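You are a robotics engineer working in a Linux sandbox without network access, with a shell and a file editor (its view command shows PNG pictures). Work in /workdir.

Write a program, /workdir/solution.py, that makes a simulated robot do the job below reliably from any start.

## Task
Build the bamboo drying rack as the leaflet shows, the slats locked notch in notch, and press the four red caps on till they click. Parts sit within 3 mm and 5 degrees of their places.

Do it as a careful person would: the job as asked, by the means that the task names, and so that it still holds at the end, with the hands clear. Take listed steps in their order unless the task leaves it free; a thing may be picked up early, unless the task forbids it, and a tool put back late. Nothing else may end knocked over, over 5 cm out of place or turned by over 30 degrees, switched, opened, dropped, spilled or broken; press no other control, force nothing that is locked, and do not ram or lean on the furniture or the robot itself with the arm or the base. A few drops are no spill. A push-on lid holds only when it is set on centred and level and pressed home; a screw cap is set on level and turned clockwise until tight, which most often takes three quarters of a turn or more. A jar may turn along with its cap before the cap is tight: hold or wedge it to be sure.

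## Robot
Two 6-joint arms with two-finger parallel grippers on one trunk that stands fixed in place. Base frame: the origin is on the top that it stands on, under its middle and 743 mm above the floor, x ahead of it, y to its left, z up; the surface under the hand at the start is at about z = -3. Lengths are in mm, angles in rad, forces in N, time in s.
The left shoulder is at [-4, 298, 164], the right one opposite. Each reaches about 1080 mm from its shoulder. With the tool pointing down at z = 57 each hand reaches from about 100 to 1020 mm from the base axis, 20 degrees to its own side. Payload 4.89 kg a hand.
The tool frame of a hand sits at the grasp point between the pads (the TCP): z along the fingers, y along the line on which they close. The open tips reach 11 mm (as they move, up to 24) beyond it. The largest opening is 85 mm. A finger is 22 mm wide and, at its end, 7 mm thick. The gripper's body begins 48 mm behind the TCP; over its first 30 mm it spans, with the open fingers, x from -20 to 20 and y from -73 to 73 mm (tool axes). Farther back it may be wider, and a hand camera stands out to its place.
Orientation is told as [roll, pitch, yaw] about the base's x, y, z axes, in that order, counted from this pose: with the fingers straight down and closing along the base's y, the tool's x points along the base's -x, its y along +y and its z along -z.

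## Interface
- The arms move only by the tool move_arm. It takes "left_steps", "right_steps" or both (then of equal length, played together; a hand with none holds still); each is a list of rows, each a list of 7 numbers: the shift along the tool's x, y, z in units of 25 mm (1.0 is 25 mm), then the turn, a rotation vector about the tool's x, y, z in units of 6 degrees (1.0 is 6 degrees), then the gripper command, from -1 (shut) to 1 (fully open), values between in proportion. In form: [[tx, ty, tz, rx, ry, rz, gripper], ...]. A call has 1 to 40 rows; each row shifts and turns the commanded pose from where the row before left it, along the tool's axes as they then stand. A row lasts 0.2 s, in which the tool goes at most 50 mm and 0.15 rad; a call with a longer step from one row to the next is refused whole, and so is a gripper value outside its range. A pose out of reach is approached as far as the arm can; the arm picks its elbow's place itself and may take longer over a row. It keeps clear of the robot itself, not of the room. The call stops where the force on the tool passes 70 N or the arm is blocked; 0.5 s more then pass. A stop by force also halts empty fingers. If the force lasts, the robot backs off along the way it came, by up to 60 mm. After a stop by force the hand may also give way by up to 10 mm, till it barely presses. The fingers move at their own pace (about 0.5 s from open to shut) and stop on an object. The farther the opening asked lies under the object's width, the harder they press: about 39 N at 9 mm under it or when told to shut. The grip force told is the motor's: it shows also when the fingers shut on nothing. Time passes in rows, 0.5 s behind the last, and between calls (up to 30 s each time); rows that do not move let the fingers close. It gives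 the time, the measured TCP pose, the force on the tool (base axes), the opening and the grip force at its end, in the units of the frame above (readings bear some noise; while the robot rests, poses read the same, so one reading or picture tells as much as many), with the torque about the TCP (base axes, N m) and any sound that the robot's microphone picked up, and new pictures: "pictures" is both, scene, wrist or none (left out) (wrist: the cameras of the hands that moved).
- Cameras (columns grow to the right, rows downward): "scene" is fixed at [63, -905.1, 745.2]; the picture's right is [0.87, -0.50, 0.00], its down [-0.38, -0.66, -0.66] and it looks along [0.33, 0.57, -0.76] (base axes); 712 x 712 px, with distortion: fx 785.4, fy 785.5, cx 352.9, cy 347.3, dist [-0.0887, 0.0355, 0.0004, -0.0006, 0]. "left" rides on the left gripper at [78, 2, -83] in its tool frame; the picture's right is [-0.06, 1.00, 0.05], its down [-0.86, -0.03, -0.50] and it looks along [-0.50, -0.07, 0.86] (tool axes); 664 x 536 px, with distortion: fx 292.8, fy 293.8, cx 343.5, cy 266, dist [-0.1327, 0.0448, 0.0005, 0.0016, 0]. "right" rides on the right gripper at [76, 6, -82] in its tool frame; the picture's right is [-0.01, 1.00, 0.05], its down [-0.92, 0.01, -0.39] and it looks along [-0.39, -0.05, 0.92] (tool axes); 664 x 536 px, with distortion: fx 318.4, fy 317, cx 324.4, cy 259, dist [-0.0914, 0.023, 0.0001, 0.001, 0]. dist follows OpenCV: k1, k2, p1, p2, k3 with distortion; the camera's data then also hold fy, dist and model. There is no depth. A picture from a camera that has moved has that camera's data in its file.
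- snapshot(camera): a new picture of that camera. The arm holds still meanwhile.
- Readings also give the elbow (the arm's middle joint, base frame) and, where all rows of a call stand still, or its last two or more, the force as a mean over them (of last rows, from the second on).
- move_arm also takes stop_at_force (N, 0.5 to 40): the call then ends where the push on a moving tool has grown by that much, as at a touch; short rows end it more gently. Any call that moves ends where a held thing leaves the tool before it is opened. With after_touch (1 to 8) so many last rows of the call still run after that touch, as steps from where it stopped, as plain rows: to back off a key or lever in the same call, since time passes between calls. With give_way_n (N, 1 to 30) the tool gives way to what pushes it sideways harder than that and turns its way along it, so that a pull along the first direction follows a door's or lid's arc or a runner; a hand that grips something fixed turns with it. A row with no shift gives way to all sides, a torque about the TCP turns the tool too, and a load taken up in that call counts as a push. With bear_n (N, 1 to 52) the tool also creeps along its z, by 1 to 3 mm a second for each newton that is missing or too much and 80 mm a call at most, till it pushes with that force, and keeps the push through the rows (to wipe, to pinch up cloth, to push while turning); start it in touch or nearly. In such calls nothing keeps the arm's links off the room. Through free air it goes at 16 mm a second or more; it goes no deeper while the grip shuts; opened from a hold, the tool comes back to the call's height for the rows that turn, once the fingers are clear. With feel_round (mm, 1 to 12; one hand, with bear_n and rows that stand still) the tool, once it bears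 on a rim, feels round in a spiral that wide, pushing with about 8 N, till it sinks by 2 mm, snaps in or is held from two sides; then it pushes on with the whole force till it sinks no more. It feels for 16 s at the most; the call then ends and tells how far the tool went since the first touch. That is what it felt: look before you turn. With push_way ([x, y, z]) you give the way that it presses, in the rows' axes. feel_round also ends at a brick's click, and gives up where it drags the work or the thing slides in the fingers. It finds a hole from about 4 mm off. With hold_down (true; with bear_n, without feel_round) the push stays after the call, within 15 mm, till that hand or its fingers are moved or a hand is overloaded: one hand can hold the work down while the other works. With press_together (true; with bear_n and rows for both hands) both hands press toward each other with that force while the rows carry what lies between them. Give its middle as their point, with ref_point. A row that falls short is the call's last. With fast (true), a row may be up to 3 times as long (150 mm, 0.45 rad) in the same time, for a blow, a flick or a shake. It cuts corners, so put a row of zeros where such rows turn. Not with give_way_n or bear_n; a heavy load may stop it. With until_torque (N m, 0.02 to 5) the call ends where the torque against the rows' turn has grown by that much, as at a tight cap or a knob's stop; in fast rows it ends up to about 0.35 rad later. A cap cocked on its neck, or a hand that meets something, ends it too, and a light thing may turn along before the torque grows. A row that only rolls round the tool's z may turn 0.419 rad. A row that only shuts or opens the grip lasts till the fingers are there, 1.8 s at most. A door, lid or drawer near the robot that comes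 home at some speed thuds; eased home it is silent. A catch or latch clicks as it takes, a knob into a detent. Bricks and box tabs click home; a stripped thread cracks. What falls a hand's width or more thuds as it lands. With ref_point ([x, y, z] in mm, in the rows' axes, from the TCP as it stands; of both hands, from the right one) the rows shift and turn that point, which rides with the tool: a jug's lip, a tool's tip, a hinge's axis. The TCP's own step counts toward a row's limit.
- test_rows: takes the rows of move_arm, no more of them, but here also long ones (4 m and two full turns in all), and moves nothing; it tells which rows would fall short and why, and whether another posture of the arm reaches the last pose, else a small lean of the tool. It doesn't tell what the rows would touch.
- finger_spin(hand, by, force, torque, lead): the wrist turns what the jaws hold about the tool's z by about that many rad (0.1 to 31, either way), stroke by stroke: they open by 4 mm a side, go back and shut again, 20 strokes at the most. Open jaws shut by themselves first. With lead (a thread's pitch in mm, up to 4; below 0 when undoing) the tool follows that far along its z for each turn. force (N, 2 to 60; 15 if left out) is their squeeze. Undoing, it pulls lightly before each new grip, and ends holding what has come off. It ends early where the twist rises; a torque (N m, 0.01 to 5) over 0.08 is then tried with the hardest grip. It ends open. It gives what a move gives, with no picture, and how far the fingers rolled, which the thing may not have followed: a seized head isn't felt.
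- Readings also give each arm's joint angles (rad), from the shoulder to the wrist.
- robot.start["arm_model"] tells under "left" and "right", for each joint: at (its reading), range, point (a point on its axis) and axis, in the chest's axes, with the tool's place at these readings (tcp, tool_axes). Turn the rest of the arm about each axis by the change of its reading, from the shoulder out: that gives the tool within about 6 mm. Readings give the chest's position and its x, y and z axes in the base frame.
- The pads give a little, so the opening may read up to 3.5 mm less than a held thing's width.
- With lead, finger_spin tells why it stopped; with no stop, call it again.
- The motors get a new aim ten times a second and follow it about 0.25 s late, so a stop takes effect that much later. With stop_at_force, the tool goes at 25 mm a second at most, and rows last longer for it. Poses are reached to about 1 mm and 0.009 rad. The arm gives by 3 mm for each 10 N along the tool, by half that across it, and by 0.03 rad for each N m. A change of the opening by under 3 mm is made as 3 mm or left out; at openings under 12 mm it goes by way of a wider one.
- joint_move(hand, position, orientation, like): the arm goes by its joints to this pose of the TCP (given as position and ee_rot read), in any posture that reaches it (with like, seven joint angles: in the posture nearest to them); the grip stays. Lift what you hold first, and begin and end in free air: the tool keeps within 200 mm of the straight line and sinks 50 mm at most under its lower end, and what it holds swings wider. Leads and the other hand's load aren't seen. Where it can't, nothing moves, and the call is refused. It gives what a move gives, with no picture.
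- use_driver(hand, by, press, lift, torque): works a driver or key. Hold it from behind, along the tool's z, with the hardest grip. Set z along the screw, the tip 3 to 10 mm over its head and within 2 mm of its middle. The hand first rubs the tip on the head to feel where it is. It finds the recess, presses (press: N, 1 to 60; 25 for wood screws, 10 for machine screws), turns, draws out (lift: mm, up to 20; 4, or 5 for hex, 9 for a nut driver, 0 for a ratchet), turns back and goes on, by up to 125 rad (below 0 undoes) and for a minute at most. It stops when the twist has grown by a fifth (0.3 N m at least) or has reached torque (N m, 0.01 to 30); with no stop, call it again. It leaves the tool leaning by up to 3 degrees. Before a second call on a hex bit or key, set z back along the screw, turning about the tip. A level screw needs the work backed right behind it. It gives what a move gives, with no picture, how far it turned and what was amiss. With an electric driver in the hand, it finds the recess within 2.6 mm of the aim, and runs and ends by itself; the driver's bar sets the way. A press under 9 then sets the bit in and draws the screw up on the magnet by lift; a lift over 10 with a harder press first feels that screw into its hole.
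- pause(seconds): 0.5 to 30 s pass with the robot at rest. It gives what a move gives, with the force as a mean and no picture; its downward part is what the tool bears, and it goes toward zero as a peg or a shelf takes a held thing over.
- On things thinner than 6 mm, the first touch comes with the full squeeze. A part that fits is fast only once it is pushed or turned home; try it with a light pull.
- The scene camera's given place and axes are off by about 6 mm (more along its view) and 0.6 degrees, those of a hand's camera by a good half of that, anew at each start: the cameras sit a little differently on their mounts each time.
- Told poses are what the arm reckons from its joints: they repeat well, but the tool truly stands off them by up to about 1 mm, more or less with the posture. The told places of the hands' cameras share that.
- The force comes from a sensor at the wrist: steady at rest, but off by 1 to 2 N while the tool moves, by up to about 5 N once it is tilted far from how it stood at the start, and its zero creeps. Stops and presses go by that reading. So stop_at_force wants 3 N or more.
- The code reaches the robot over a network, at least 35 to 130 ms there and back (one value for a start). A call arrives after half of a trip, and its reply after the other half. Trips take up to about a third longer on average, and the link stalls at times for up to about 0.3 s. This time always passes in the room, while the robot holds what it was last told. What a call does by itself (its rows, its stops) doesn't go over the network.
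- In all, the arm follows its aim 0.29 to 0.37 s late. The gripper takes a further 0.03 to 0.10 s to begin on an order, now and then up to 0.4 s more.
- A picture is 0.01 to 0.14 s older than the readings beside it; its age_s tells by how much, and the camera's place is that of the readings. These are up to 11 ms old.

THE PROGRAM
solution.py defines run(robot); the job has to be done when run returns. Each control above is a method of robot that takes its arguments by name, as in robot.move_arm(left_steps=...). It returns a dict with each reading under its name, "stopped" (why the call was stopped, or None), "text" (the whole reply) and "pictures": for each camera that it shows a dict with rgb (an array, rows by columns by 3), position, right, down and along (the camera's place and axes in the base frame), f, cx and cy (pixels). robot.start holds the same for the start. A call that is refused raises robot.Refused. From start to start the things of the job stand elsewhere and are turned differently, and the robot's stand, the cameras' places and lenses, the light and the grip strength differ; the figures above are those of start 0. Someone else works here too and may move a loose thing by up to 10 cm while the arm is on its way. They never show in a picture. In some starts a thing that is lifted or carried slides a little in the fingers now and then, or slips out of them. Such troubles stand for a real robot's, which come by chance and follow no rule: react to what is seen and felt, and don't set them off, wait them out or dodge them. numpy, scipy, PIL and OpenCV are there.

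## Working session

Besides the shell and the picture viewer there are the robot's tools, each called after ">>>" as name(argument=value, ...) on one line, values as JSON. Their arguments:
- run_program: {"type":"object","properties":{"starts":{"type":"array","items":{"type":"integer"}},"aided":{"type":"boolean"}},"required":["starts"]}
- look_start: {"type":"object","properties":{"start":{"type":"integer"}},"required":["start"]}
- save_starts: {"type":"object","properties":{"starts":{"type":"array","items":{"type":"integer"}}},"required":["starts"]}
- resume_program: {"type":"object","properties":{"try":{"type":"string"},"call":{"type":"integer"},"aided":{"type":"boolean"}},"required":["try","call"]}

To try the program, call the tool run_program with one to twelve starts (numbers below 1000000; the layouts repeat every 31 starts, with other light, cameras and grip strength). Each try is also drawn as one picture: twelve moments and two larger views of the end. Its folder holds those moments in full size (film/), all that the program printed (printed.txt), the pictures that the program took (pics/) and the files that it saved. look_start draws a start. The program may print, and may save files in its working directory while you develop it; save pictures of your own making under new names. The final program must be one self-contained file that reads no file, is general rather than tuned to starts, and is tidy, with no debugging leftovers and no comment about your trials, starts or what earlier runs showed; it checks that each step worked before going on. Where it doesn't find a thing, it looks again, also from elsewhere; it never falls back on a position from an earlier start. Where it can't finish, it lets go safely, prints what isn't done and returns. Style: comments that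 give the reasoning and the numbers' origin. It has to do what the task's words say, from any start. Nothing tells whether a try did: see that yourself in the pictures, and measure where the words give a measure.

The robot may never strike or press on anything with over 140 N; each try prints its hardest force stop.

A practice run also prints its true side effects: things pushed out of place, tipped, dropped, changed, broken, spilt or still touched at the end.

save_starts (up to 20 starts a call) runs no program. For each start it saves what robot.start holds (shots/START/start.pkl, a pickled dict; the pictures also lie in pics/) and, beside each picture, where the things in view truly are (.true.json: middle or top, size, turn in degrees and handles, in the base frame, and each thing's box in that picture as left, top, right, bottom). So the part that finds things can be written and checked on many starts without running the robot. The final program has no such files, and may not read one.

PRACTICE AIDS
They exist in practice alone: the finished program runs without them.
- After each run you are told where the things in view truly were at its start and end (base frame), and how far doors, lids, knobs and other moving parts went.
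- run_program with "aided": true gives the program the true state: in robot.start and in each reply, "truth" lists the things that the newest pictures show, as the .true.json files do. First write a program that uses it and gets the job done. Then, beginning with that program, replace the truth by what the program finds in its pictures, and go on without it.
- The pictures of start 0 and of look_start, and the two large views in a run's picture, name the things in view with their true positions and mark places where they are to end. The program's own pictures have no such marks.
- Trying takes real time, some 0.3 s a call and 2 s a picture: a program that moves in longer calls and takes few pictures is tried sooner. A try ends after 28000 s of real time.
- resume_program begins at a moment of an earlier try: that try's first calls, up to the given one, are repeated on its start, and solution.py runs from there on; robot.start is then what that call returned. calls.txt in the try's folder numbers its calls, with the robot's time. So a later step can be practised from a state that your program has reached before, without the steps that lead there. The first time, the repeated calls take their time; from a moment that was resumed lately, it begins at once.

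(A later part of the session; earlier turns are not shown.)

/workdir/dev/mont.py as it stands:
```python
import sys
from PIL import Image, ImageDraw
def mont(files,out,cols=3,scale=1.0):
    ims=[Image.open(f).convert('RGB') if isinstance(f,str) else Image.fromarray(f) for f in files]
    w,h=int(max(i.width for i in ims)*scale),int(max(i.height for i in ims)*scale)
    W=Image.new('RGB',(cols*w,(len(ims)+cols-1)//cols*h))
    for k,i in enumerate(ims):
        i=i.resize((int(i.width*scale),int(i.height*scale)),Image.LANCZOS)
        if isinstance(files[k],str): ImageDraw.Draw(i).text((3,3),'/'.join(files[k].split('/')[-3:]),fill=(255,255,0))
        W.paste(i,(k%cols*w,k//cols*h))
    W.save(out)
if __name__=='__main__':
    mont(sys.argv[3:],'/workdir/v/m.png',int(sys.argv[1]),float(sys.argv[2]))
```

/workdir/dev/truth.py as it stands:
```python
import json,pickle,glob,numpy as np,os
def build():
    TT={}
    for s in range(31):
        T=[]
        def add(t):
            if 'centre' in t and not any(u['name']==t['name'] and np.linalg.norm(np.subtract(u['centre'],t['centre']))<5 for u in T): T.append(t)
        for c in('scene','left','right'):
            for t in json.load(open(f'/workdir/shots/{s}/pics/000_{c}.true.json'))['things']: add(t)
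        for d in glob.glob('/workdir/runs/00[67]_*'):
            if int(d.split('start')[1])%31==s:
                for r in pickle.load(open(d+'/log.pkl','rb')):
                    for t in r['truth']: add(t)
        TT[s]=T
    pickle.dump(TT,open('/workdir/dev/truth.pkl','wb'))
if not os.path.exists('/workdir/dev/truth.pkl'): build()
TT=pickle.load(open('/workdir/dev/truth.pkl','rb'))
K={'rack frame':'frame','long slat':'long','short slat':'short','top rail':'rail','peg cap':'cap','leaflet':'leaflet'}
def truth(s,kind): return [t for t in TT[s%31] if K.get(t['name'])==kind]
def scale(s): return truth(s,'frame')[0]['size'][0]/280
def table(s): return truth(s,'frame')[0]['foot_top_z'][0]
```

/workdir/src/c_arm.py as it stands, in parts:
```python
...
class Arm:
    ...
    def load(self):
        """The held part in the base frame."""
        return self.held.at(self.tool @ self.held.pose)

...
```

>>> run_program(starts=[33,35,39,59,32,46,48,61], aided=true)

```text
start 33: the program ran to its end; ended at 1094 s after 537 calls; force stops 0; side effects: none; picture: runs/016_start33/film.png
truly, at the start (base frame, mm): rack frame middle [282.0, 53.0, 23.0], turned -2.0 degrees; long slat middle [323.0, -153.0, 2.0], turned -3.0 degrees; short slat middle [304.0, -326.0, 2.0], turned -2.0 degrees; long slat middle [321.0, -190.0, 2.0], turned 0.0 degrees; short slat middle [342.0, -388.0, 2.0], turned 178.0 degrees; long slat middle [308.0, -225.0, 2.0], turned 2.0 degrees; short slat middle [355.0, -427.0, 2.0], turned -1.0 degrees; long slat middle [488.0, -301.0, 2.0], turned -11.0 degrees; short slat middle [318.0, -481.0, 2.0], turned -176.0 degrees; top rail middle [340.0, 260.0, -1.0], turned -4.0 degrees; top rail middle [279.0, 216.0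, -1.0], turned 0.0 degrees; peg cap middle [463.0, 305.0, 2.0], turned 55.0 degrees; peg cap middle [428.0, -112.0, 2.0], turned -86.0 degrees; peg cap middle [469.0, 101.0, 2.0], turned 98.0 degrees; peg cap middle [341.0, -97.0, 2.0], turned -6.0 degrees; leaflet middle [594.0, 10.0, 126.0], turned -93.0 degrees
truly, at the end (base frame, mm): rack frame middle [287.0, 56.0, 23.0], turned -3.0 degrees; long slat middle [290.0, 119.0, 14.0], turned -3.0 degrees; short slat middle [260.0, 57.0, 21.0], turned 87.0 degrees; long slat middle [287.0, 77.0, 14.0], turned -3.0 degrees; short slat middle [366.0, 52.0, 21.0], turned -93.0 degrees; long slat middle [285.0, 34.0, 14.0], turned -3.0 degrees; short slat middle [313.0, 54.0, 21.0], turned 87.0 degrees; long slat middle [283.0, -8.0, 14.0], turned -3.0 degrees; short slat middle [207.0, 60.0, 21.0], turned -93.0 degrees; top rail middle [281.0, -50.0, 35.0], turned -3.0 degrees; top rail middle [293.0, 161.0, 35.0], turned -3.0 degrees; peg cap middle [152.0, -43.0, 51.0], turned 152.0 degrees; peg cap middle [163.0, 169.0, 51.0], turned 76.0 degrees; peg cap middle [410.0, -57.0, 51.0], turned 50.0 degrees; peg cap middle [422.0, 155.0, 51.0], turned 62.0 degrees; green pot middle [247.0, 327.0, 7.0], turned -107.0 degrees
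long slat: the part isn't where it was; looking again
cap: the part doesn't lie in the fingers as it was taken; looking again
cap: the part doesn't lie in the fingers as it was taken; looking again
The rack is built and its four caps are pressed on.

start 35: the program ran to its end; ended at 643 s after 247 calls; force stops 0; side effects: none; picture: runs/016_start35/film.png
truly, at the start (base frame, mm): rack frame middle [327.0, -90.0, 19.0], turned -79.0 degrees; long slat middle [339.0, -286.0, 0.0], turned -1.0 degrees; short slat middle [420.0, -450.0, 0.0], turned 1.0 degrees; long slat middle [340.0, -337.0, 0.0], turned 9.0 degrees; short slat middle [435.0, -416.0, 0.0], turned 3.0 degrees; long slat middle [389.0, -368.0, 0.0], turned 12.0 degrees; short slat middle [369.0, -557.0, 0.0], turned 16.0 degrees; long slat middle [391.0, -508.0, 0.0], turned 12.0 degrees; short slat middle [540.0, -555.0, 0.0], turned 9.0 degrees; top rail middle [297.0, 119.0, -2.0], turned 7.0 degrees; top rail middle [334.0, 86.0, -2.0], turned 6.0 degrees; peg cap middle [445.0, 17.0, 0.0], turned 92.0 degrees; peg cap middle [408.0, -247.0, 0.0], turned 15.0 degrees; peg cap middle [470.0, -57.0, 0.0], turned 99.0 degrees; peg cap middle [493.0, -189.0, 0.0], turned 94.0 degrees; pink food colour bottle middle [543.0, -790.0, 399.0], turned -83.0 degrees
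truly, at the end (base frame, mm): rack frame middle [245.0, -122.0, 19.0], turned -76.0 degrees; long slat middle [300.0, -108.0, 11.0], turned 104.0 degrees; short slat middle [420.0, -450.0, 0.0], turned 1.0 degrees; long slat middle [263.0, -117.0, 11.0], turned -76.0 degrees; short slat middle [435.0, -416.0, 0.0], turned 3.0 degrees; long slat middle [348.0, -384.0, -2.0], turned 11.0 degrees; short slat middle [369.0, -557.0, 0.0], turned 16.0 degrees; long slat middle [391.0, -508.0, 0.0], turned 12.0 degrees; short slat middle [540.0, -555.0, 0.0], turned 9.0 degrees; top rail middle [297.0, 119.0, -2.0], turned 7.0 degrees; top rail middle [334.0, 86.0, -2.0], turned 6.0 degrees; peg cap middle [445.0, 17.0, 0.0], turned 92.0 degrees; peg cap middle [408.0, -247.0, 0.0], turned 15.0 degrees; peg cap middle [470.0, -57.0, 0.0], turned 99.0 degrees; peg cap middle [493.0, -189.0, 0.0], turned 94.0 degrees; sambal middle [271.0, 296.0, 8.0], turned -65.0 degrees
truly, parts that move: sample box wall top turns from 90 (shut) to 0 (open) degrees: -0 at the start, -0 to -0 on the way, -0 at the end
the table isn't felt where the pictures show it; looking again
long slat: the right arm stopped: stopped in row 5 (right hand): the held thing left the tool; the commanded pose is now the measured one; looking again
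long slat: the right arm stopped: stopped in row 7 (right hand): the held thing left the tool; the commanded pose is now the measured one; looking again
long slat: the part isn't where it was; looking again
long slat: the part isn't where it was; looking again
Stopped: the part isn't where it was
Not done. Still to fit: 2 x long slat, 4 x short slat, 2 x rail, 4 x cap

start 39: the program ran to its end; ended at 2 s after 1 calls; force stops 0; side effects: none; picture: runs/016_start39/film.png
truly, at the start (base frame, mm): rack frame middle [331.0, 35.0, 25.0], turned -89.0 degrees; long slat middle [314.0, -163.0, 6.0], turned -5.0 degrees; short slat middle [371.0, -437.0, 6.0], turned -2.0 degrees; long slat middle [553.0, -337.0, 6.0], turned 7.0 degrees; short slat middle [408.0, -500.0, 6.0], turned 7.0 degrees; long slat middle [378.0, -244.0, 6.0], turned -1.0 degrees; short slat middle [284.0, -385.0, 6.0], turned -8.0 degrees; long slat middle [358.0, -281.0, 6.0], turned 1.0 degrees; short slat middle [378.0, -205.0, 6.0], turned -3.0 degrees; top rail middle [370.0, 281.0, 4.0], turned 14.0 degrees; top rail middle [454.0, 217.0, 4.0], turned -2.0 degrees; peg cap middle [509.0, 121.0, 6.0], turned -52.0 degrees; peg cap middle [462.0, -12.0, 6.0], turned 71.0 degrees; peg cap middle [498.0, 157.0, 6.0], turned -79.0 degrees; peg cap middle [505.0, -48.0, 6.0], turned 82.0 degrees; pink food colour bottle middle [474.0, -672.0, 405.0], turned -90.0 degrees
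truly, at the end (base frame, mm): rack frame middle [331.0, 35.0, 25.0], turned -89.0 degrees; long slat middle [314.0, -163.0, 6.0], turned -5.0 degrees; short slat middle [371.0, -437.0, 6.0], turned -2.0 degrees; long slat middle [553.0, -337.0, 6.0], turned 7.0 degrees; short slat middle [408.0, -500.0, 6.0], turned 7.0 degrees; long slat middle [378.0, -244.0, 6.0], turned -1.0 degrees; short slat middle [284.0, -385.0, 6.0], turned -8.0 degrees; long slat middle [358.0, -281.0, 6.0], turned 1.0 degrees; short slat middle [378.0, -205.0, 6.0], turned -3.0 degrees; top rail middle [370.0, 281.0, 4.0], turned 14.0 degrees; top rail middle [454.0, 217.0, 4.0], turned -2.0 degrees; peg cap middle [509.0, 121.0, 6.0], turned -52.0 degrees; peg cap middle [462.0, -12.0, 6.0], turned 71.0 degrees; peg cap middle [498.0, 157.0, 6.0], turned -79.0 degrees; peg cap middle [505.0, -48.0, 6.0], turned 82.0 degrees; pink food colour bottle middle [474.0, -672.0, 405.0], turned -90.0 degrees
Stopped: the right arm stopped: stopped in row 5 (right hand): the arm was blocked; the commanded pose is now the measured one
CRASH AttributeError("'NoneType' object has no attribute 'held'")
Not done. Still to fit: 4 x long slat, 4 x short slat, 2 x rail, 4 x cap

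start 59: the program ran to its end; ended at 911 s after 416 calls; force stops 1, the hardest at 82 N; side effects: none; picture: runs/016_start59/film.png
truly, at the start (base frame, mm): rack frame middle [304.0, -41.0, 24.0], turned -96.0 degrees; long slat middle [305.0, -222.0, 3.0], turned -3.0 degrees; short slat middle [298.0, -395.0, 3.0], turned -10.0 degrees; long slat middle [323.0, -276.0, 3.0], turned -9.0 degrees; short slat middle [286.0, -444.0, 3.0], turned -6.0 degrees; long slat middle [299.0, -303.0, 3.0], turned 171.0 degrees; short slat middle [276.0, -496.0, 3.0], turned -5.0 degrees; long slat middle [312.0, -354.0, 3.0], turned -6.0 degrees; short slat middle [236.0, -557.0, 3.0], turned -12.0 degrees; top rail middle [387.0, 221.0, 1.0], turned -7.0 degrees; top rail middle [424.0, 148.0, 1.0], turned -10.0 degrees; peg cap middle [462.0, 22.0, 3.0], turned 86.0 degrees; peg cap middle [466.0, 99.0, 3.0], turned -44.0 degrees; peg cap middle [450.0, -140.0, 3.0], turned 43.0 degrees; peg cap middle [474.0, -11.0, 3.0], turned -170.0 degrees; leaflet middle [601.0, -133.0, 127.0], turned -97.0 degrees
truly, at the end (base frame, mm): rack frame middle [304.0, -42.0, 24.0], turned -96.0 degrees; long slat middle [368.0, -49.0, 16.0], turned 84.0 degrees; short slat middle [295.0, -122.0, 22.0], turned -6.0 degrees; long slat middle [325.0, -44.0, 16.0], turned 84.0 degrees; short slat middle [301.0, -68.0, 22.0], turned -6.0 degrees; long slat middle [283.0, -39.0, 16.0], turned -96.0 degrees; short slat middle [343.0, -509.0, 1.0], turned -8.0 degrees; long slat middle [241.0, -36.0, 16.0], turned 84.0 degrees; short slat middle [236.0, -557.0, 3.0], turned -12.0 degrees; top rail middle [387.0, 221.0, 1.0], turned -7.0 degrees; top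 rail middle [424.0, 148.0, 1.0], turned -10.0 degrees; peg cap middle [462.0, 22.0, 3.0], turned 86.0 degrees; peg cap middle [466.0, 99.0, 3.0], turned -44.0 degrees; peg cap middle [450.0, -140.0, 3.0], turned 43.0 degrees; peg cap middle [474.0, -11.0, 3.0], turned -170.0 degrees; pink pot middle [251.0, 376.0, 10.0], turned -85.0 degrees
long slat: the left arm stopped: stopped in row 27 (left hand): the force on the tool passed its limit at 82 N (the readings are from after the stop) (hand on the other arm); the commanded pose is now the measured one; looking again
short slat: there is no free place for the part; looking again
short slat: the part isn't where it was; looking again
short slat: the fingers met something beside the part; looking again
short slat: the right arm stopped: stopped in row 5 (right hand): the held thing left the tool; the commanded pose is now the measured one; looking again
short slat: the part isn't where it was; looking again
Stopped: the part isn't where it was
Not done. Still to fit: 2 x short slat, 2 x rail, 4 x cap

start 32: the program ran to its end; ended at 557 s after 228 calls; force stops 0; side effects: none; picture: runs/016_start32/film.png
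truly, at the start (base frame, mm): rack frame middle [242.0, 23.0, 19.0], turned -97.0 degrees; long slat middle [275.0, -159.0, 0.0], turned -5.0 degrees; short slat middle [359.0, -349.0, 0.0], turned -21.0 degrees; long slat middle [292.0, -193.0, 0.0], turned -7.0 degrees; short slat middle [234.0, -367.0, 0.0], turned -2.0 degrees; long slat middle [264.0, -236.0, 0.0], turned -7.0 degrees; short slat middle [240.0, -411.0, 0.0], turned -6.0 degrees; long slat middle [205.0, -275.0, 0.0], turned -7.0 degrees; short slat middle [390.0, -452.0, 0.0], turned 0.0 degrees; top rail middle [418.0, 289.0, -2.0], turned 171.0 degrees; top rail middle [234.0, 261.0, -2.0], turned -5.0 degrees; peg cap middle [420.0, 189.0, 0.0], turned 52.0 degrees; peg cap middle [422.0, 120.0, 0.0], turned -126.0 degrees; peg cap middle [386.0, 44.0, 0.0], turned 95.0 degrees; peg cap middle [396.0, -89.0, 0.0], turned 145.0 degrees; leaflet middle [565.0, -59.0, 125.0], turned -97.0 degrees
truly, at the end (base frame, mm): rack frame middle [243.0, 23.0, 19.0], turned -97.0 degrees; long slat middle [298.0, 16.0, 12.0], turned 83.0 degrees; short slat middle [359.0, -349.0, 0.0], turned -21.0 degrees; long slat middle [261.0, 21.0, 12.0], turned 83.0 degrees; short slat middle [234.0, -367.0, 0.0], turned -2.0 degrees; long slat middle [224.0, 26.0, 12.0], turned 83.0 degrees; short slat middle [240.0, -411.0, 0.0], turned -6.0 degrees; long slat middle [302.0, -284.0, -2.0], turned -6.0 degrees; short slat middle [390.0, -452.0, 0.0], turned 0.0 degrees; top rail middle [418.0, 289.0, -2.0], turned 171.0 degrees; top rail middle [234.0, 261.0, -2.0], turned -5.0 degrees; peg cap middle [420.0, 189.0, 0.0], turned 52.0 degrees; peg cap middle [422.0, 120.0, 0.0], turned -126.0 degrees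; peg cap middle [386.0, 44.0, 0.0], turned 95.0 degrees; peg cap middle [396.0, -89.0, 0.0], turned 145.0 degrees; chutney middle [361.0, 379.0, 9.0], turned -109.0 degrees
long slat: the right arm stopped: stopped in row 10 (right hand): the held thing left the tool; the commanded pose is now the measured one; looking again
long slat: the part isn't where it was; looking again
long slat: the part isn't where it was; looking again
long slat: the part isn't where it was; looking again
Stopped: no such part is in view
Not done. Still to fit: 1 x long slat, 4 x short slat, 2 x rail, 4 x cap

start 46: the program ran to its end; ended at 910 s after 1378 calls; force stops 0; side effects: none; picture: runs/016_start46/film.png
truly, at the start (base frame, mm): rack frame middle [273.0, 20.0, 19.0], turned -102.0 degrees; long slat middle [234.0, -154.0, -1.0], turned 166.0 degrees; short slat middle [280.0, -251.0, -1.0], turned 169.0 degrees; long slat middle [256.0, -210.0, -1.0], turned -8.0 degrees; short slat middle [227.0, -365.0, -1.0], turned -12.0 degrees; long slat middle [294.0, -320.0, -1.0], turned 172.0 degrees; short slat middle [265.0, -432.0, -1.0], turned -9.0 degrees; long slat middle [267.0, -283.0, -1.0], turned -9.0 degrees; short slat middle [336.0, -495.0, -1.0], turned -16.0 degrees; top rail middle [449.0, 259.0, -3.0], turned -7.0 degrees; top rail middle [361.0, 215.0, -3.0], turned -15.0 degrees; peg cap middle [416.0, 48.0, -1.0], turned 71.0 degrees; peg cap middle [470.0, 109.0, -1.0], turned -82.0 degrees; peg cap middle [431.0, -147.0, -1.0], turned 137.0 degrees; peg cap middle [380.0, -157.0, -1.0], turned 161.0 degrees; leaflet middle [570.0, -95.0, 124.0], turned -101.0 degrees
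truly, at the end (base frame, mm): rack frame middle [272.0, 20.0, 19.0], turned -102.0 degrees; long slat middle [331.0, 7.0, 11.0], turned -102.0 degrees; short slat middle [257.0, -54.0, 17.0], turned 168.0 degrees; long slat middle [292.0, 16.0, 11.0], turned 78.0 degrees; short slat middle [266.0, -5.0, 17.0], turned -12.0 degrees; long slat middle [214.0, 33.0, 11.0], turned -102.0 degrees; short slat middle [278.0, 44.0, 17.0], turned -12.0 degrees; long slat middle [253.0, 24.0, 11.0], turned 78.0 degrees; short slat middle [336.0, -495.0, -1.0], turned -16.0 degrees; top rail middle [449.0, 259.0, -3.0], turned -7.0 degrees; top rail middle [361.0, 215.0, -3.0], turned -15.0 degrees; peg cap middle [416.0, 48.0, -1.0], turned 71.0 degrees; peg cap middle [470.0, 109.0, -1.0], turned -82.0 degrees; peg cap middle [431.0, -147.0, -1.0], turned 137.0 degrees; peg cap middle [380.0, -157.0, -1.0], turned 161.0 degrees; pink food colour bottle middle [309.0, -683.0, 397.0], turned -100.0 degrees
short slat: the part isn't where it was; looking again
short slat: neither arm reaches the part; looking again
short slat: neither arm reaches the part; looking again
short slat: neither arm reaches the part; looking again
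short slat: neither arm reaches the part; looking again
Stopped: neither arm reaches the part
Not done. Still to fit: 1 x short slat, 2 x rail, 4 x cap

start 48: the program ran to its end; ended at 582 s after 444 calls; force stops 5, the hardest at 112 N; side effects: none; picture: runs/016_start48/film.png
truly, at the start (base frame, mm): rack frame middle [227.0, 35.0, 19.0], turned -86.0 degrees; long slat middle [450.0, -456.0, 0.0], turned 14.0 degrees; short slat middle [264.0, -340.0, 0.0], turned 10.0 degrees; long slat middle [318.0, -204.0, 0.0], turned 5.0 degrees; short slat middle [387.0, -368.0, 0.0], turned 16.0 degrees; long slat middle [288.0, 305.0, 0.0], turned 9.0 degrees; short slat middle [472.0, -401.0, 0.0], turned 9.0 degrees; long slat middle [425.0, -278.0, 0.0], turned 10.0 degrees; short slat middle [318.0, -130.0, 0.0], turned 22.0 degrees; top rail middle [358.0, -235.0, -2.0], turned -177.0 degrees; top rail middle [288.0, 233.0, -2.0], turned -8.0 degrees; peg cap middle [385.0, 158.0, 0.0], turned 110.0 degrees; peg cap middle [418.0, 134.0, 0.0], turned 83.0 degrees; peg cap middle [424.0, -26.0, 0.0], turned 91.0 degrees; peg cap middle [441.0, 14.0, 0.0], turned 76.0 degrees; leaflet middle [581.0, 12.0, 125.0], turned -82.0 degrees
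truly, at the end (base frame, mm): rack frame middle [227.0, 35.0, 19.0], turned -86.0 degrees; long slat middle [450.0, -456.0, 0.0], turned 14.0 degrees; short slat middle [264.0, -340.0, 0.0], turned 10.0 degrees; long slat middle [284.0, 39.0, 12.0], turned 94.0 degrees; short slat middle [387.0, -368.0, 0.0], turned 16.0 degrees; long slat middle [288.0, 305.0, 0.0], turned 9.0 degrees; short slat middle [472.0, -401.0, 0.0], turned 9.0 degrees; long slat middle [246.0, 37.0, 12.0], turned 93.0 degrees; short slat middle [318.0, -130.0, 0.0], turned 22.0 degrees; top rail middle [358.0, -235.0, -2.0], turned -177.0 degrees; top rail middle [288.0, 233.0, -2.0], turned -8.0 degrees; peg cap middle [385.0, 158.0, 0.0], turned 110.0 degrees; peg cap middle [418.0, 134.0, 0.0], turned 83.0 degrees; peg cap middle [424.0, -26.0, 0.0], turned 91.0 degrees; peg cap middle [441.0, 14.0, 0.0], turned 76.0 degrees; pink food colour bottle middle [506.0, -642.0, 399.0], turned -83.0 degrees
long slat: the right arm stopped: stopped in row 19 (left hand): the force on the tool passed its limit at 106 N (the readings are from after the stop) (hand on the other arm); the commanded pose is now the measured one; looking again
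long slat: the right arm stopped: stopped in row 20 (left hand): the force on the tool passed its limit at 105 N (the readings are from after the stop) (hand on the other arm); the commanded pose is now the measured one; looking again
long slat: the right arm stopped: stopped in row 20 (left hand): the force on the tool passed its limit at 109 N (the readings are from after the stop) (hand on the other arm); the commanded pose is now the measured one; looking again
long slat: the right arm stopped: stopped in row 20 (left hand): the force on the tool passed its limit at 109 N (the readings are from after the stop) (hand on the other arm); the commanded pose is now the measured one; looking again
Stopped: the right arm stopped: stopped in row 19 (left hand): the force on the tool passed its limit at 112 N (the readings are from after the stop) (hand on the other arm); the commanded pose is now the measured one
Not done. Still to fit: 2 x long slat, 4 x short slat, 2 x rail, 4 x cap

start 61: the program ran to its end; ended at 910 s after 479 calls; force stops 0; side effects: none; picture: runs/016_start61/film.png
truly, at the start (base frame, mm): rack frame middle [301.0, 36.0, 25.0], turned -177.0 degrees; long slat middle [330.0, -130.0, 4.0], turned -2.0 degrees; short slat middle [266.0, -291.0, 4.0], turned -3.0 degrees; long slat middle [364.0, -171.0, 4.0], turned -6.0 degrees; short slat middle [365.0, -355.0, 4.0], turned 2.0 degrees; long slat middle [342.0, -222.0, 4.0], turned -3.0 degrees; short slat middle [312.0, -400.0, 4.0], turned 5.0 degrees; long slat middle [360.0, -260.0, 4.0], turned -6.0 degrees; short slat middle [388.0, -459.0, 4.0], turned -10.0 degrees; top rail middle [381.0, 289.0, 2.0], turned -5.0 degrees; top rail middle [245.0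, 248.0, 2.0], turned -2.0 degrees; peg cap middle [514.0, 141.0, 4.0], turned -153.0 degrees; peg cap middle [457.0, -102.0, 4.0], turned 50.0 degrees; peg cap middle [479.0, 11.0, 4.0], turned 103.0 degrees; peg cap middle [496.0, -39.0, 4.0], turned -154.0 degrees; leaflet middle [635.0, -34.0, 128.0], turned -96.0 degrees
truly, at the end (base frame, mm): 
short slat: the part isn't where it was; looking again
The rack is built and its four caps are pressed on.
```

```bash
cd /workdir && cat runs/016_start39/say.txt | cut -c1-300; echo; cat runs/016_start35/say.txt | grep -v trim | cut -c1-220
```

```text
#1    ! 1.70 ['the right forearm leant on something, up to 46 N', 'stopped in row 5 (right hand): the arm was blocked; the commanded pose is now the measured one']
#1 Traceback (most recent call last):
  File "solution.py", line 1294, in run
    step()
    ~~~~^^
  File "solution.py", line 1246, in free_hand
    if arm.held and arm.opening > 5:
       ^^^^^^^^
AttributeError: 'NoneType' object has no attribute 'held'

#1 real time 1.35 cpu 0.83

#19 shelf ([427.2 -682.6] 7.45)
#36 calibrated [327.1 -89.7 -5.9] 0.89 1.39 9 6
#75 calibrated [244.1 -121.3 -6.7] 0.88 1.35 9 6
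#79 calibrated [244.1 -121.4 -7.3] 0.88 0.95
#79   found long [338.5 -285.7] 0.89 4
#79   found long [390.9 -508.6] 0.89 4
#79   found long [339.6 -337.6] 0.86 4
#79   found long [389.0 -367.7] 0.85 4
#79   found short [419.6 -450.2] 0.87 4
#79   found short [540.0 -555.5] 0.86 4
#79   found short [369.3 -557.7] 0.83 4
#79   found short [435.4 -416.7] 0.83 4
#79   found rail [296.4 118.3] 0.91 4
#79   found rail [333.5 86.4] 0.88 4
#79   found cap [443.9 17.5] 1.00 4
#79   found cap [492.6 -188.5] 1.00 4
#79   found cap [407.8 -247.3] 0.99 4
#79   found cap [469.7 -56.7] 0.93 2
#83 long right [338.5 -285.7] -0.57 103.92 288.21
#84   part [0.3 0.8 -0.0 0.1 0.1 0.6] 1.00 (1.00 0.07 1.00) 0.25
#85   part [0.3 -0.1 -0.0 0.0 0.2 0.0] 0.96 (0.99 0.08 1.00) 0.14
#88   held [-0.1 0.5 0.6 0.1 21.6 0.6] 0.89 [0.1 0.1 0.8 3.0 14.3 2.3] 11.60
#88   frame [-0.1 -0.1 -0.3 1.4 -1.1 0.9] 0.84
#95   inserted 1.63 [0.0 0.1 1.4]
#99   proud 0.49 [0.5 0.1 1.9]
#101   frame [-0.3 -0.3 0.3 1.1 -0.7 -1.8] 0.87
#104 long right [339.6 -337.6] -171.26 103.86 229.39
#106   part [-1.0 0.4 -0.0 0.0 0.1 -0.3] 1.00 (0.99 0.01 1.00) 0.25
#107   part [0.3 -0.0 0.0 -0.0 0.1 -0.4] 0.85 (0.98 0.01 1.00) 0.14
#111   held [-0.3 0.4 0.8 0.1 21.9 2.3] 0.90 [0.1 0.1 0.9 3.0 9.1 1.6] 11.60
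#111   frame [0.3 -0.1 -0.1 1.0 -0.6 0.3] 0.83
#114   inserted 1.57 [0.6 0.1 0.7]
#118   proud 0.29 [0.5 0.2 1.9]
#120   frame [-0.3 -0.0 0.0 1.4 -0.4 -0.7] 0.87
#122 long right [389.0 -367.7] 12.12 103.84 238.73
#123   part [0.5 0.7 -0.0 0.1 0.1 -0.1] 1.00 (0.99 0.00 1.00) 0.25
#124   part [-0.2 -0.2 -0.0 0.1 0.1 -0.5] 0.98 (0.99 0.00 1.00) 0.14
#127    ! 315.20 ['stopped in row 5 (right hand): the held thing left the tool; the commanded pose is now the measured one']
#127 TROUBLE the right arm stopped: stopped in row 5 (right hand): the held thing left the tool; the commanded pose is now the measured one
#152   frame [-0.2 0.2 0.1 1.1 0.1 0.9] 0.86
#152   found long [391.0 -508.5] 0.87 4
#152   found long [387.2 -370.6] 0.86 4
#152   found short [369.2 -557.7] 0.85 4
#152   found short [540.0 -555.5] 0.85 4
#152   found short [435.5 -416.8] 0.83 4
#152   found short [419.7 -450.2] 0.80 4
#152   found rail [296.6 118.2] 0.90 4
#152   found rail [333.7 86.0] 0.88 4
#152   found cap [444.1 17.0] 1.00 4
#152   found cap [492.8 -188.9] 0.98 4
#152   found cap [407.9 -247.5] 0.97 4
#152   found cap [469.9 -56.9] 0.99 2
#154 long right [387.2 -370.6] 11.72 103.89 239.38
#155   part [-0.2 0.4 -0.0 0.1 0.0 0.3] 1.00 (1.00 0.00 1.00) 0.25
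#156   part [0.4 0.1 0.0 0.1 0.1 -0.6] 0.97 (0.99 0.00 1.00) 0.15
#159    ! 396.10 ['stopped in row 7 (right hand): the held thing left the tool; the commanded pose is now the measured one']
#159 TROUBLE the right arm stopped: stopped in row 7 (right hand): the held thing left the tool; the commanded pose is now the measured one
#184   frame [-0.0 0.0 0.1 0.6 -0.0 0.3] 0.86
#184   found long [391.3 -508.5] 0.87 4
#184   found long [347.7 -383.8] 0.61 4
#184   found short [540.2 -555.5] 0.85 4
#184   found short [369.4 -557.8] 0.84 4
#184   found short [435.7 -416.7] 0.84 4
#184   found short [419.9 -450.3] 0.82 4
#184   found rail [296.5 118.0] 0.94 4
#184   found rail [333.7 86.0] 0.86 4
#184   found cap [492.7 -188.7] 1.00 4
#184   found cap [444.1 17.0] 0.99 4
#184   found cap [407.9 -247.4] 0.97 4
#184   found cap [469.9 -56.8] 0.98 3
#187 long right [347.7 -383.8] -169.03 103.90 211.59
#189   part [-0.4 2.3 0.0 -0.0 0.0 -0.7] 0.35 (0.97 0.22 1.00) 0.27
#189 TROUBLE the part isn't where it was
#212   frame [0.0 0.0 -0.1 1.6 0.0 0.2] 0.90
#212   found long [391.2 -508.5] 0.90 4
#212   found long [347.7 -383.6] 0.52 4
#212   found short [540.1 -555.5] 0.82 4
#212   found short [369.5 -557.6] 0.82 4
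#212   found short [435.7 -416.7] 0.82 4
#212   found short [419.8 -450.2] 0.82 4
#212   found rail [333.7 86.1] 0.88 4
#212   found rail [296.2 118.2] 0.88 4
#212   found cap [444.1 17.2] 1.00 4
#212   found cap [492.9 -188.7] 1.00 4
#212   found cap [408.0 -247.4] 0.99 4
#212   found cap [470.0 -56.7] 1.00 2
#215 long right [347.7 -383.6] -168.62 103.92 211.71
#217   part [-0.4 2.2 0.0 -0.0 -0.0 -8.7] 0.35 (0.97 0.24 1.00) 0.27
#217 TROUBLE the part isn't where it was
#240   frame [-0.0 0.0 -0.0 1.3 -0.4 -0.4] 0.87
#240   found long [391.1 -508.7] 0.90 4
#240   found long [347.7 -383.6] 0.59 4
#240   found short [369.5 -557.8] 0.85 4
#240   found short [540.0 -555.6] 0.85 4
#240   found short [419.8 -450.4] 0.83 4
#240   found short [435.5 -416.8] 0.82 4
#240   found rail [296.5 118.0] 0.92 4
#240   found rail [333.6 86.0] 0.87 4
#240   found cap [444.1 17.1] 1.00 4
#240   found cap [408.0 -247.4] 1.00 4
#240   found cap [492.8 -188.8] 1.00 4
#240   found cap [469.8 -56.7] 1.00 2
#243 long right [347.7 -383.6] -169.05 103.90 211.62
#245   part [-0.5 2.5 0.0 -0.0 0.0 -0.4] 0.35 (0.97 0.24 1.00) 0.26
#247 real time 852.31 cpu 252.23
```

View /workdir/runs/016_start39/film.png

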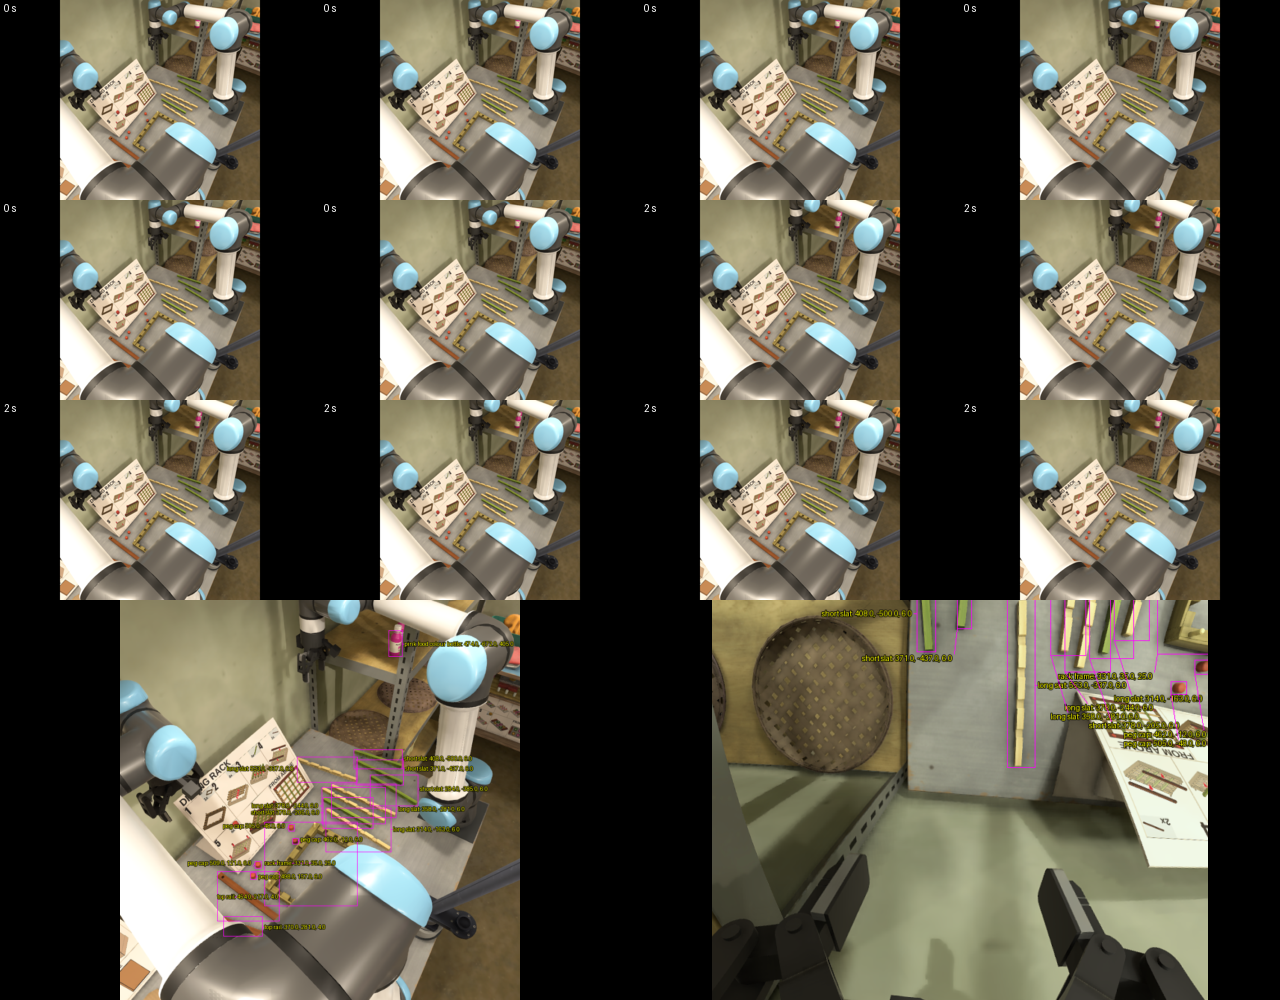

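```bash
cd /workdir/dev && cat lib.py | head -50; cat > t11.py <<'E'
from rec import *
import os
rows=[]
for d in glob.glob('/workdir/shots/*/start.pkl'):
    s=int(d.split('/')[-2]); rows.append((s%31,s,pickle.load(open(d,'rb'))))
for d in glob.glob('/workdir/runs/*/rec.pkl'):
    s=int(d.split('start')[-1].split('/')[0])
    if s>31 and s not in [r[1] for r in rows]:
        try: rows.append((s%31,s,pickle.load(open(d,'rb'))[4]))
        except Exception as e: pass
for l,s,r in sorted(rows,key=lambda r:r[:2]):
    print(l,s,np.round(r['right_position']),np.round(r['right_ee_rot'],2),np.round(r['right_joint angles'],2),'|',np.round(r['left_position']),np.round(r['left_ee_rot'],2))
E
python3 t11.py
```

```text
import glob,pickle,sys,time
sys.path.insert(0,'/workdir/dev')
for f in sorted(glob.glob('/workdir/src/[a-z]_*.py')): exec(compile(open(f).read(),f,'exec'))
import truth as TR
from mont import mont
np.set_printoptions(precision=2,suppress=True,linewidth=200)
def toolpose(r,h):
    T=np.eye(4);T[:3,:3]=Rotation.from_euler('xyz',r[h+'_ee_rot']).as_matrix();T[:3,3]=r[h+'_position'];return T@DOWN
def loadpics(d):
    return [Picture(c,h,toolpose(r,h),r[h+'_gripper_width'],np.eye(4)) for r in pickle.load(open(d+'/log.pkl','rb'))[1:] if 't' in r for h,c in r.get('pictures',{}).items() if h!='scene']
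def draw(p,bodies,z=2,others=(),crop=None,mask=True):
    im=(255*(p.rgb/255)**0.8)
    if mask: im[~p.clear]=im[~p.clear]*0.8+[0,0,50]
    im=cv2.resize(im.clip(0,255).astype('uint8'),None,fx=z,fy=z,interpolation=cv2.INTER_CUBIC)
    for b in bodies:
        pts,n,ag=outline(b,p,[o for o in others if o is not b])
        if not len(pts): continue
        px=p.project(pts);m,f=find_edges(p,px,n,2)
        for q,a,ok in zip(px,ag,f&(abs(m)<1)):
            cv2.circle(im,tuple(int(round(((c+.5)*z-.5)*16)) for c in q),14,((0,255,255) if a else (0,0,255)) if ok else (255,0,0),-1,cv2.LINE_AA,4)
    if crop: im=im[crop[1]*z:crop[3]*z,crop[0]*z:crop[2]*z]
    return np.ascontiguousarray(im)
def show(ims,cols=2,scale=1): mont(ims,'/workdir/v/m.png',cols,scale)
COL=sorted(glob.glob('/workdir/runs/00[67]_*'))
def sn(d): return int(d.rstrip('/').split('start')[1])
0 0 [ 400. -394.  334.] [-0.  0.  0.] [-0.32 -0.43  0.    1.93  1.5   1.57 -0.33] | [561.   6. 302.] [0. 0. 0.]
0 31 [ 151. -785.  317.] [0. 0. 0.] [-1.69 -0.34  0.    1.92  1.58  1.57 -1.69] | [561.  -4. 341.] [0. 0. 0.]
0 93 [ 428. -435.  296.] [0. 0. 0.] [-0.41 -0.36  0.    1.99  1.64  1.57 -0.41] | [473. -35. 291.] [0. 0. 0.]
1 1 [ 569. -366.  339.] [0. 0. 0.] [-0.16  0.01  0.    1.58  1.59  1.57 -0.16] | [534. 170. 283.] [ 0.  0. -0.]
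1 32 [ 511. -232.  269.] [ 0. -0.  0.] [ 0.12 -0.03  0.    1.8   1.77  1.57  0.12] | [538. 160. 269.] [0. 0. 0.]
1 94 [ 516. -219.  258.] [0. 0. 0.] [ 0.14 -0.    0.    1.8   1.8   1.57  0.14] | [516. 220. 305.] [ 0. -0. -0.]
2 2 [ 620. -397.  336.] [0. 0. 0.] [-0.2   0.12  0.    1.47  1.59  1.57 -0.2 ] | [642. 210. 279.] [0. 0. 0.]
2 33 [ 597. -400.  282.] [0. 0. 0.] [-0.22  0.08  0.    1.66  1.74  1.57 -0.22] | [554.  90. 340.] [-0.  0. -0.]
3 3 [ 570. -342.  330.] [ 0. -0.  0.] [-0.11  0.01  0.    1.6   1.62  1.57 -0.11] | [610. 219. 337.] [0. 0. 0.]
3 96 [ 600. -322.  339.] [0. 0. 0.] [-0.07  0.09  0.    1.49  1.59  1.57 -0.07] | [553.  92. 253.] [0. 0. 0.]
4 4 [ 454. -531.  341.] [0. 0. 0.] [-0.61 -0.25  0.    1.8   1.55  1.57 -0.61] | [466. -90. 284.] [0. 0. 0.]
4 35 [ 299. -773.  330.] [-0.  0.  0.] [-1.3  -0.21  0.    1.8   1.59  1.57 -1.3 ] | [474. -16. 277.] [-0.  0.  0.]
5 5 [ 418. -375.  320.] [ 0. -0.  0.] [-0.26 -0.38  0.    1.94  1.56  1.57 -0.26] | [554.  89. 344.] [0. 0. 0.]
6 6 [ 389. -404.  354.] [0. 0. 0.] [-0.37 -0.46  0.    1.9   1.44  1.57 -0.37] | [560.  40. 351.] [0. 0. 0.]
7 7 [ 443. -479.  337.] [0. 0. 0.] [-0.51 -0.31  0.    1.85  1.55  1.57 -0.51] | [387. -44. 335.] [-0. -0.  0.]
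8 8 [ 448. -338.  294.] [0. 0. 0.] [-0.14 -0.28  0.    1.94  1.66  1.57 -0.13] | [550. 113. 270.] [0. 0. 0.]
8 39 [ 663. -426.  270.] [0. 0. 0.] [-0.23  0.24  0.    1.5   1.74  1.57 -0.23] | [595. 193. 346.] [0. 0. 0.]
9 9 [ 501. -252.  346.] [0. 0. 0.] [ 0.08 -0.09  0.    1.66  1.57  1.57  0.08] | [504. 244. 260.] [ 0. -0.  0.]
10 10 [ 434. -355.  248.] [ 0. -0.  0.] [-0.19 -0.31  0.    2.08  1.77  1.57 -0.19] | [554.  91. 291.] [0. 0. 0.]
11 11 [ 634. -440.  324.] [0. 0. 0.] [-0.27  0.16  0.    1.46  1.62  1.57 -0.27] | [543. 140. 334.] [ 0.  0. -0.]
12 12 [ 418. -375.  266.] [ 0. -0. -0.] [-0.26 -0.37  0.    2.08  1.71  1.57 -0.25] | [629. 109. 251.] [0. 0. 0.]
13 13 [ 210. -915.  276.] [0. 0. 0.] [-1.54  0.04  0.    1.72  1.75  1.57 -1.54] | [468. -78. 244.] [0. 0. 0.]
13 106 [ 339. -447.  256.] [0. 0. 0.] [-0.59 -0.62  0.    2.22  1.6   1.57 -0.59] | [561.  -7. 338.] [0. 0. 0.]
14 14 [ 311. -466.  284.] [0. 0. 0.] [-0.74 -0.7   0.    2.18  1.48  1.57 -0.74] | [470. -63. 280.] [ 0.  0. -0.]
14 107 [ 430. -454.  247.] [-0. -0.  0.] [-0.46 -0.33  0.    2.1   1.77  1.57 -0.46] | [471. -54. 256.] [ 0.  0. -0.]
15 15 [ 496. -262.  259.] [ 0.  0. -0.] [ 0.06 -0.09  0.    1.88  1.79  1.57  0.06] | [544. 142. 345.] [ 0. -0.  0.]
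15 46 [ 461. -320.  260.] [0. 0. 0.] [-0.09 -0.22  0.    1.99  1.77  1.57 -0.09] | [596. 197. 333.] [ 0. -0. -0.]
16 16 [ 439. -349.  347.] [0. 0. 0.] [-0.17 -0.31  0.    1.83  1.52  1.57 -0.17] | [561.  13. 316.] [0. 0. 0.]
17 17 [ 408. -385.  293.] [ 0. -0.  0.] [-0.29 -0.41  0.    2.03  1.62  1.57 -0.29] | [475.  10. 260.] [-0.  0.  0.]
17 48 [ 424. -368.  279.] [0. 0. 0.] [-0.23 -0.36  0.    2.03  1.68  1.57 -0.23] | [558.  60. 271.] [0. 0. 0.]
18 18 [ 659. -308.  272.] [0. 0. 0.] [-0.04  0.25  0.    1.47  1.73  1.57 -0.04] | [514. 225. 279.] [ 0. -0.  0.]
19 19 [ 430. -360.  321.] [0. 0. 0.] [-0.2  -0.34  0.    1.92  1.57  1.57 -0.21] | [540. 151. 294.] [0. 0. 0.]
20 20 [ 549. -114.  298.] [0. 0. 0.] [0.32 0.17 0.   1.51 1.68 1.57 0.32] | [550. 428. 322.] [-0.  0.  0.]
20 113 [ 551. -107.  256.] [-0.  0. -0.] [0.34 0.2  0.   1.58 1.78 1.57 0.34] | [502. 350. 269.] [0. 0. 0.]
21 21 [ 688. -320.  273.] [ 0.  0. -0.] [-0.05  0.32  0.    1.39  1.7   1.57 -0.05] | [544. 137. 317.] [0. 0. 0.]
22 22 [ 596. -294.  289.] [0. 0. 0.] [-0.02  0.11  0.    1.61  1.71  1.57 -0.02] | [637. 273. 266.] [0. 0. 0.]
23 23 [ 335. -741.  328.] [-0.  0.  0.] [-1.18 -0.22  0.    1.81  1.6   1.57 -1.18] | [475.  -1. 257.] [-0. -0.  0.]
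24 24 [ 510. -235.  331.] [-0.  0.  0.] [ 0.11 -0.06  0.    1.66  1.61  1.57  0.11] | [500. 254. 333.] [0. 0. 0.]
24 117 [ 582. -232.  333.] [0. 0. 0.] [0.1  0.11 0.   1.49 1.6  1.57 0.1 ] | [492. 268. 325.] [0. 0. 0.]
25 25 [ 567. -263.  242.] [-0.  0. -0.] [0.05 0.09 0.   1.75 1.84 1.57 0.05] | [616. 306. 293.] [ 0. -0.  0.]
26 26 [ 598. -333.  327.] [ 0. -0.  0.] [-0.09  0.09  0.    1.53  1.62  1.57 -0.09] | [542. 146. 295.] [ 0. -0.  0.]
27 27 [ 510. -233.  297.] [ 0. -0. -0.] [ 0.11 -0.05  0.    1.75  1.7   1.57  0.12] | [513. 228. 256.] [0. 0. 0.]
27 120 [ 514. -224.  311.] [0. 0. 0.] [ 0.13 -0.03  0.    1.7   1.66  1.57  0.13] | [519. 213. 332.] [ 0.  0. -0.]
28 28 [ 526. -465.  258.] [0. 0. 0.] [-0.39 -0.08  0.    1.87  1.8   1.57 -0.39] | [557.  64. 324.] [0. 0. 0.]
28 59 [ 633. -430.  324.] [ 0. -0.  0.] [-0.26  0.15  0.    1.46  1.62  1.57 -0.26] | [557.  68. 332.] [0. 0. 0.]
29 29 [ 417. -375.  313.] [ 0.  0. -0.] [-0.26 -0.38  0.    1.96  1.58  1.57 -0.26] | [554.  86. 257.] [0. 0. 0.]
30 30 [ 466. -311.  303.] [0. 0. 0.] [-0.06 -0.22  0.    1.87  1.66  1.57 -0.06] | [553.  94. 327.] [0. 0. 0.]
30 61 [ 516. -310.  252.] [0. 0. 0.] [-0.05 -0.07  0.    1.88  1.81  1.57 -0.05] | [551. 104. 305.] [0. 0. 0.]
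```

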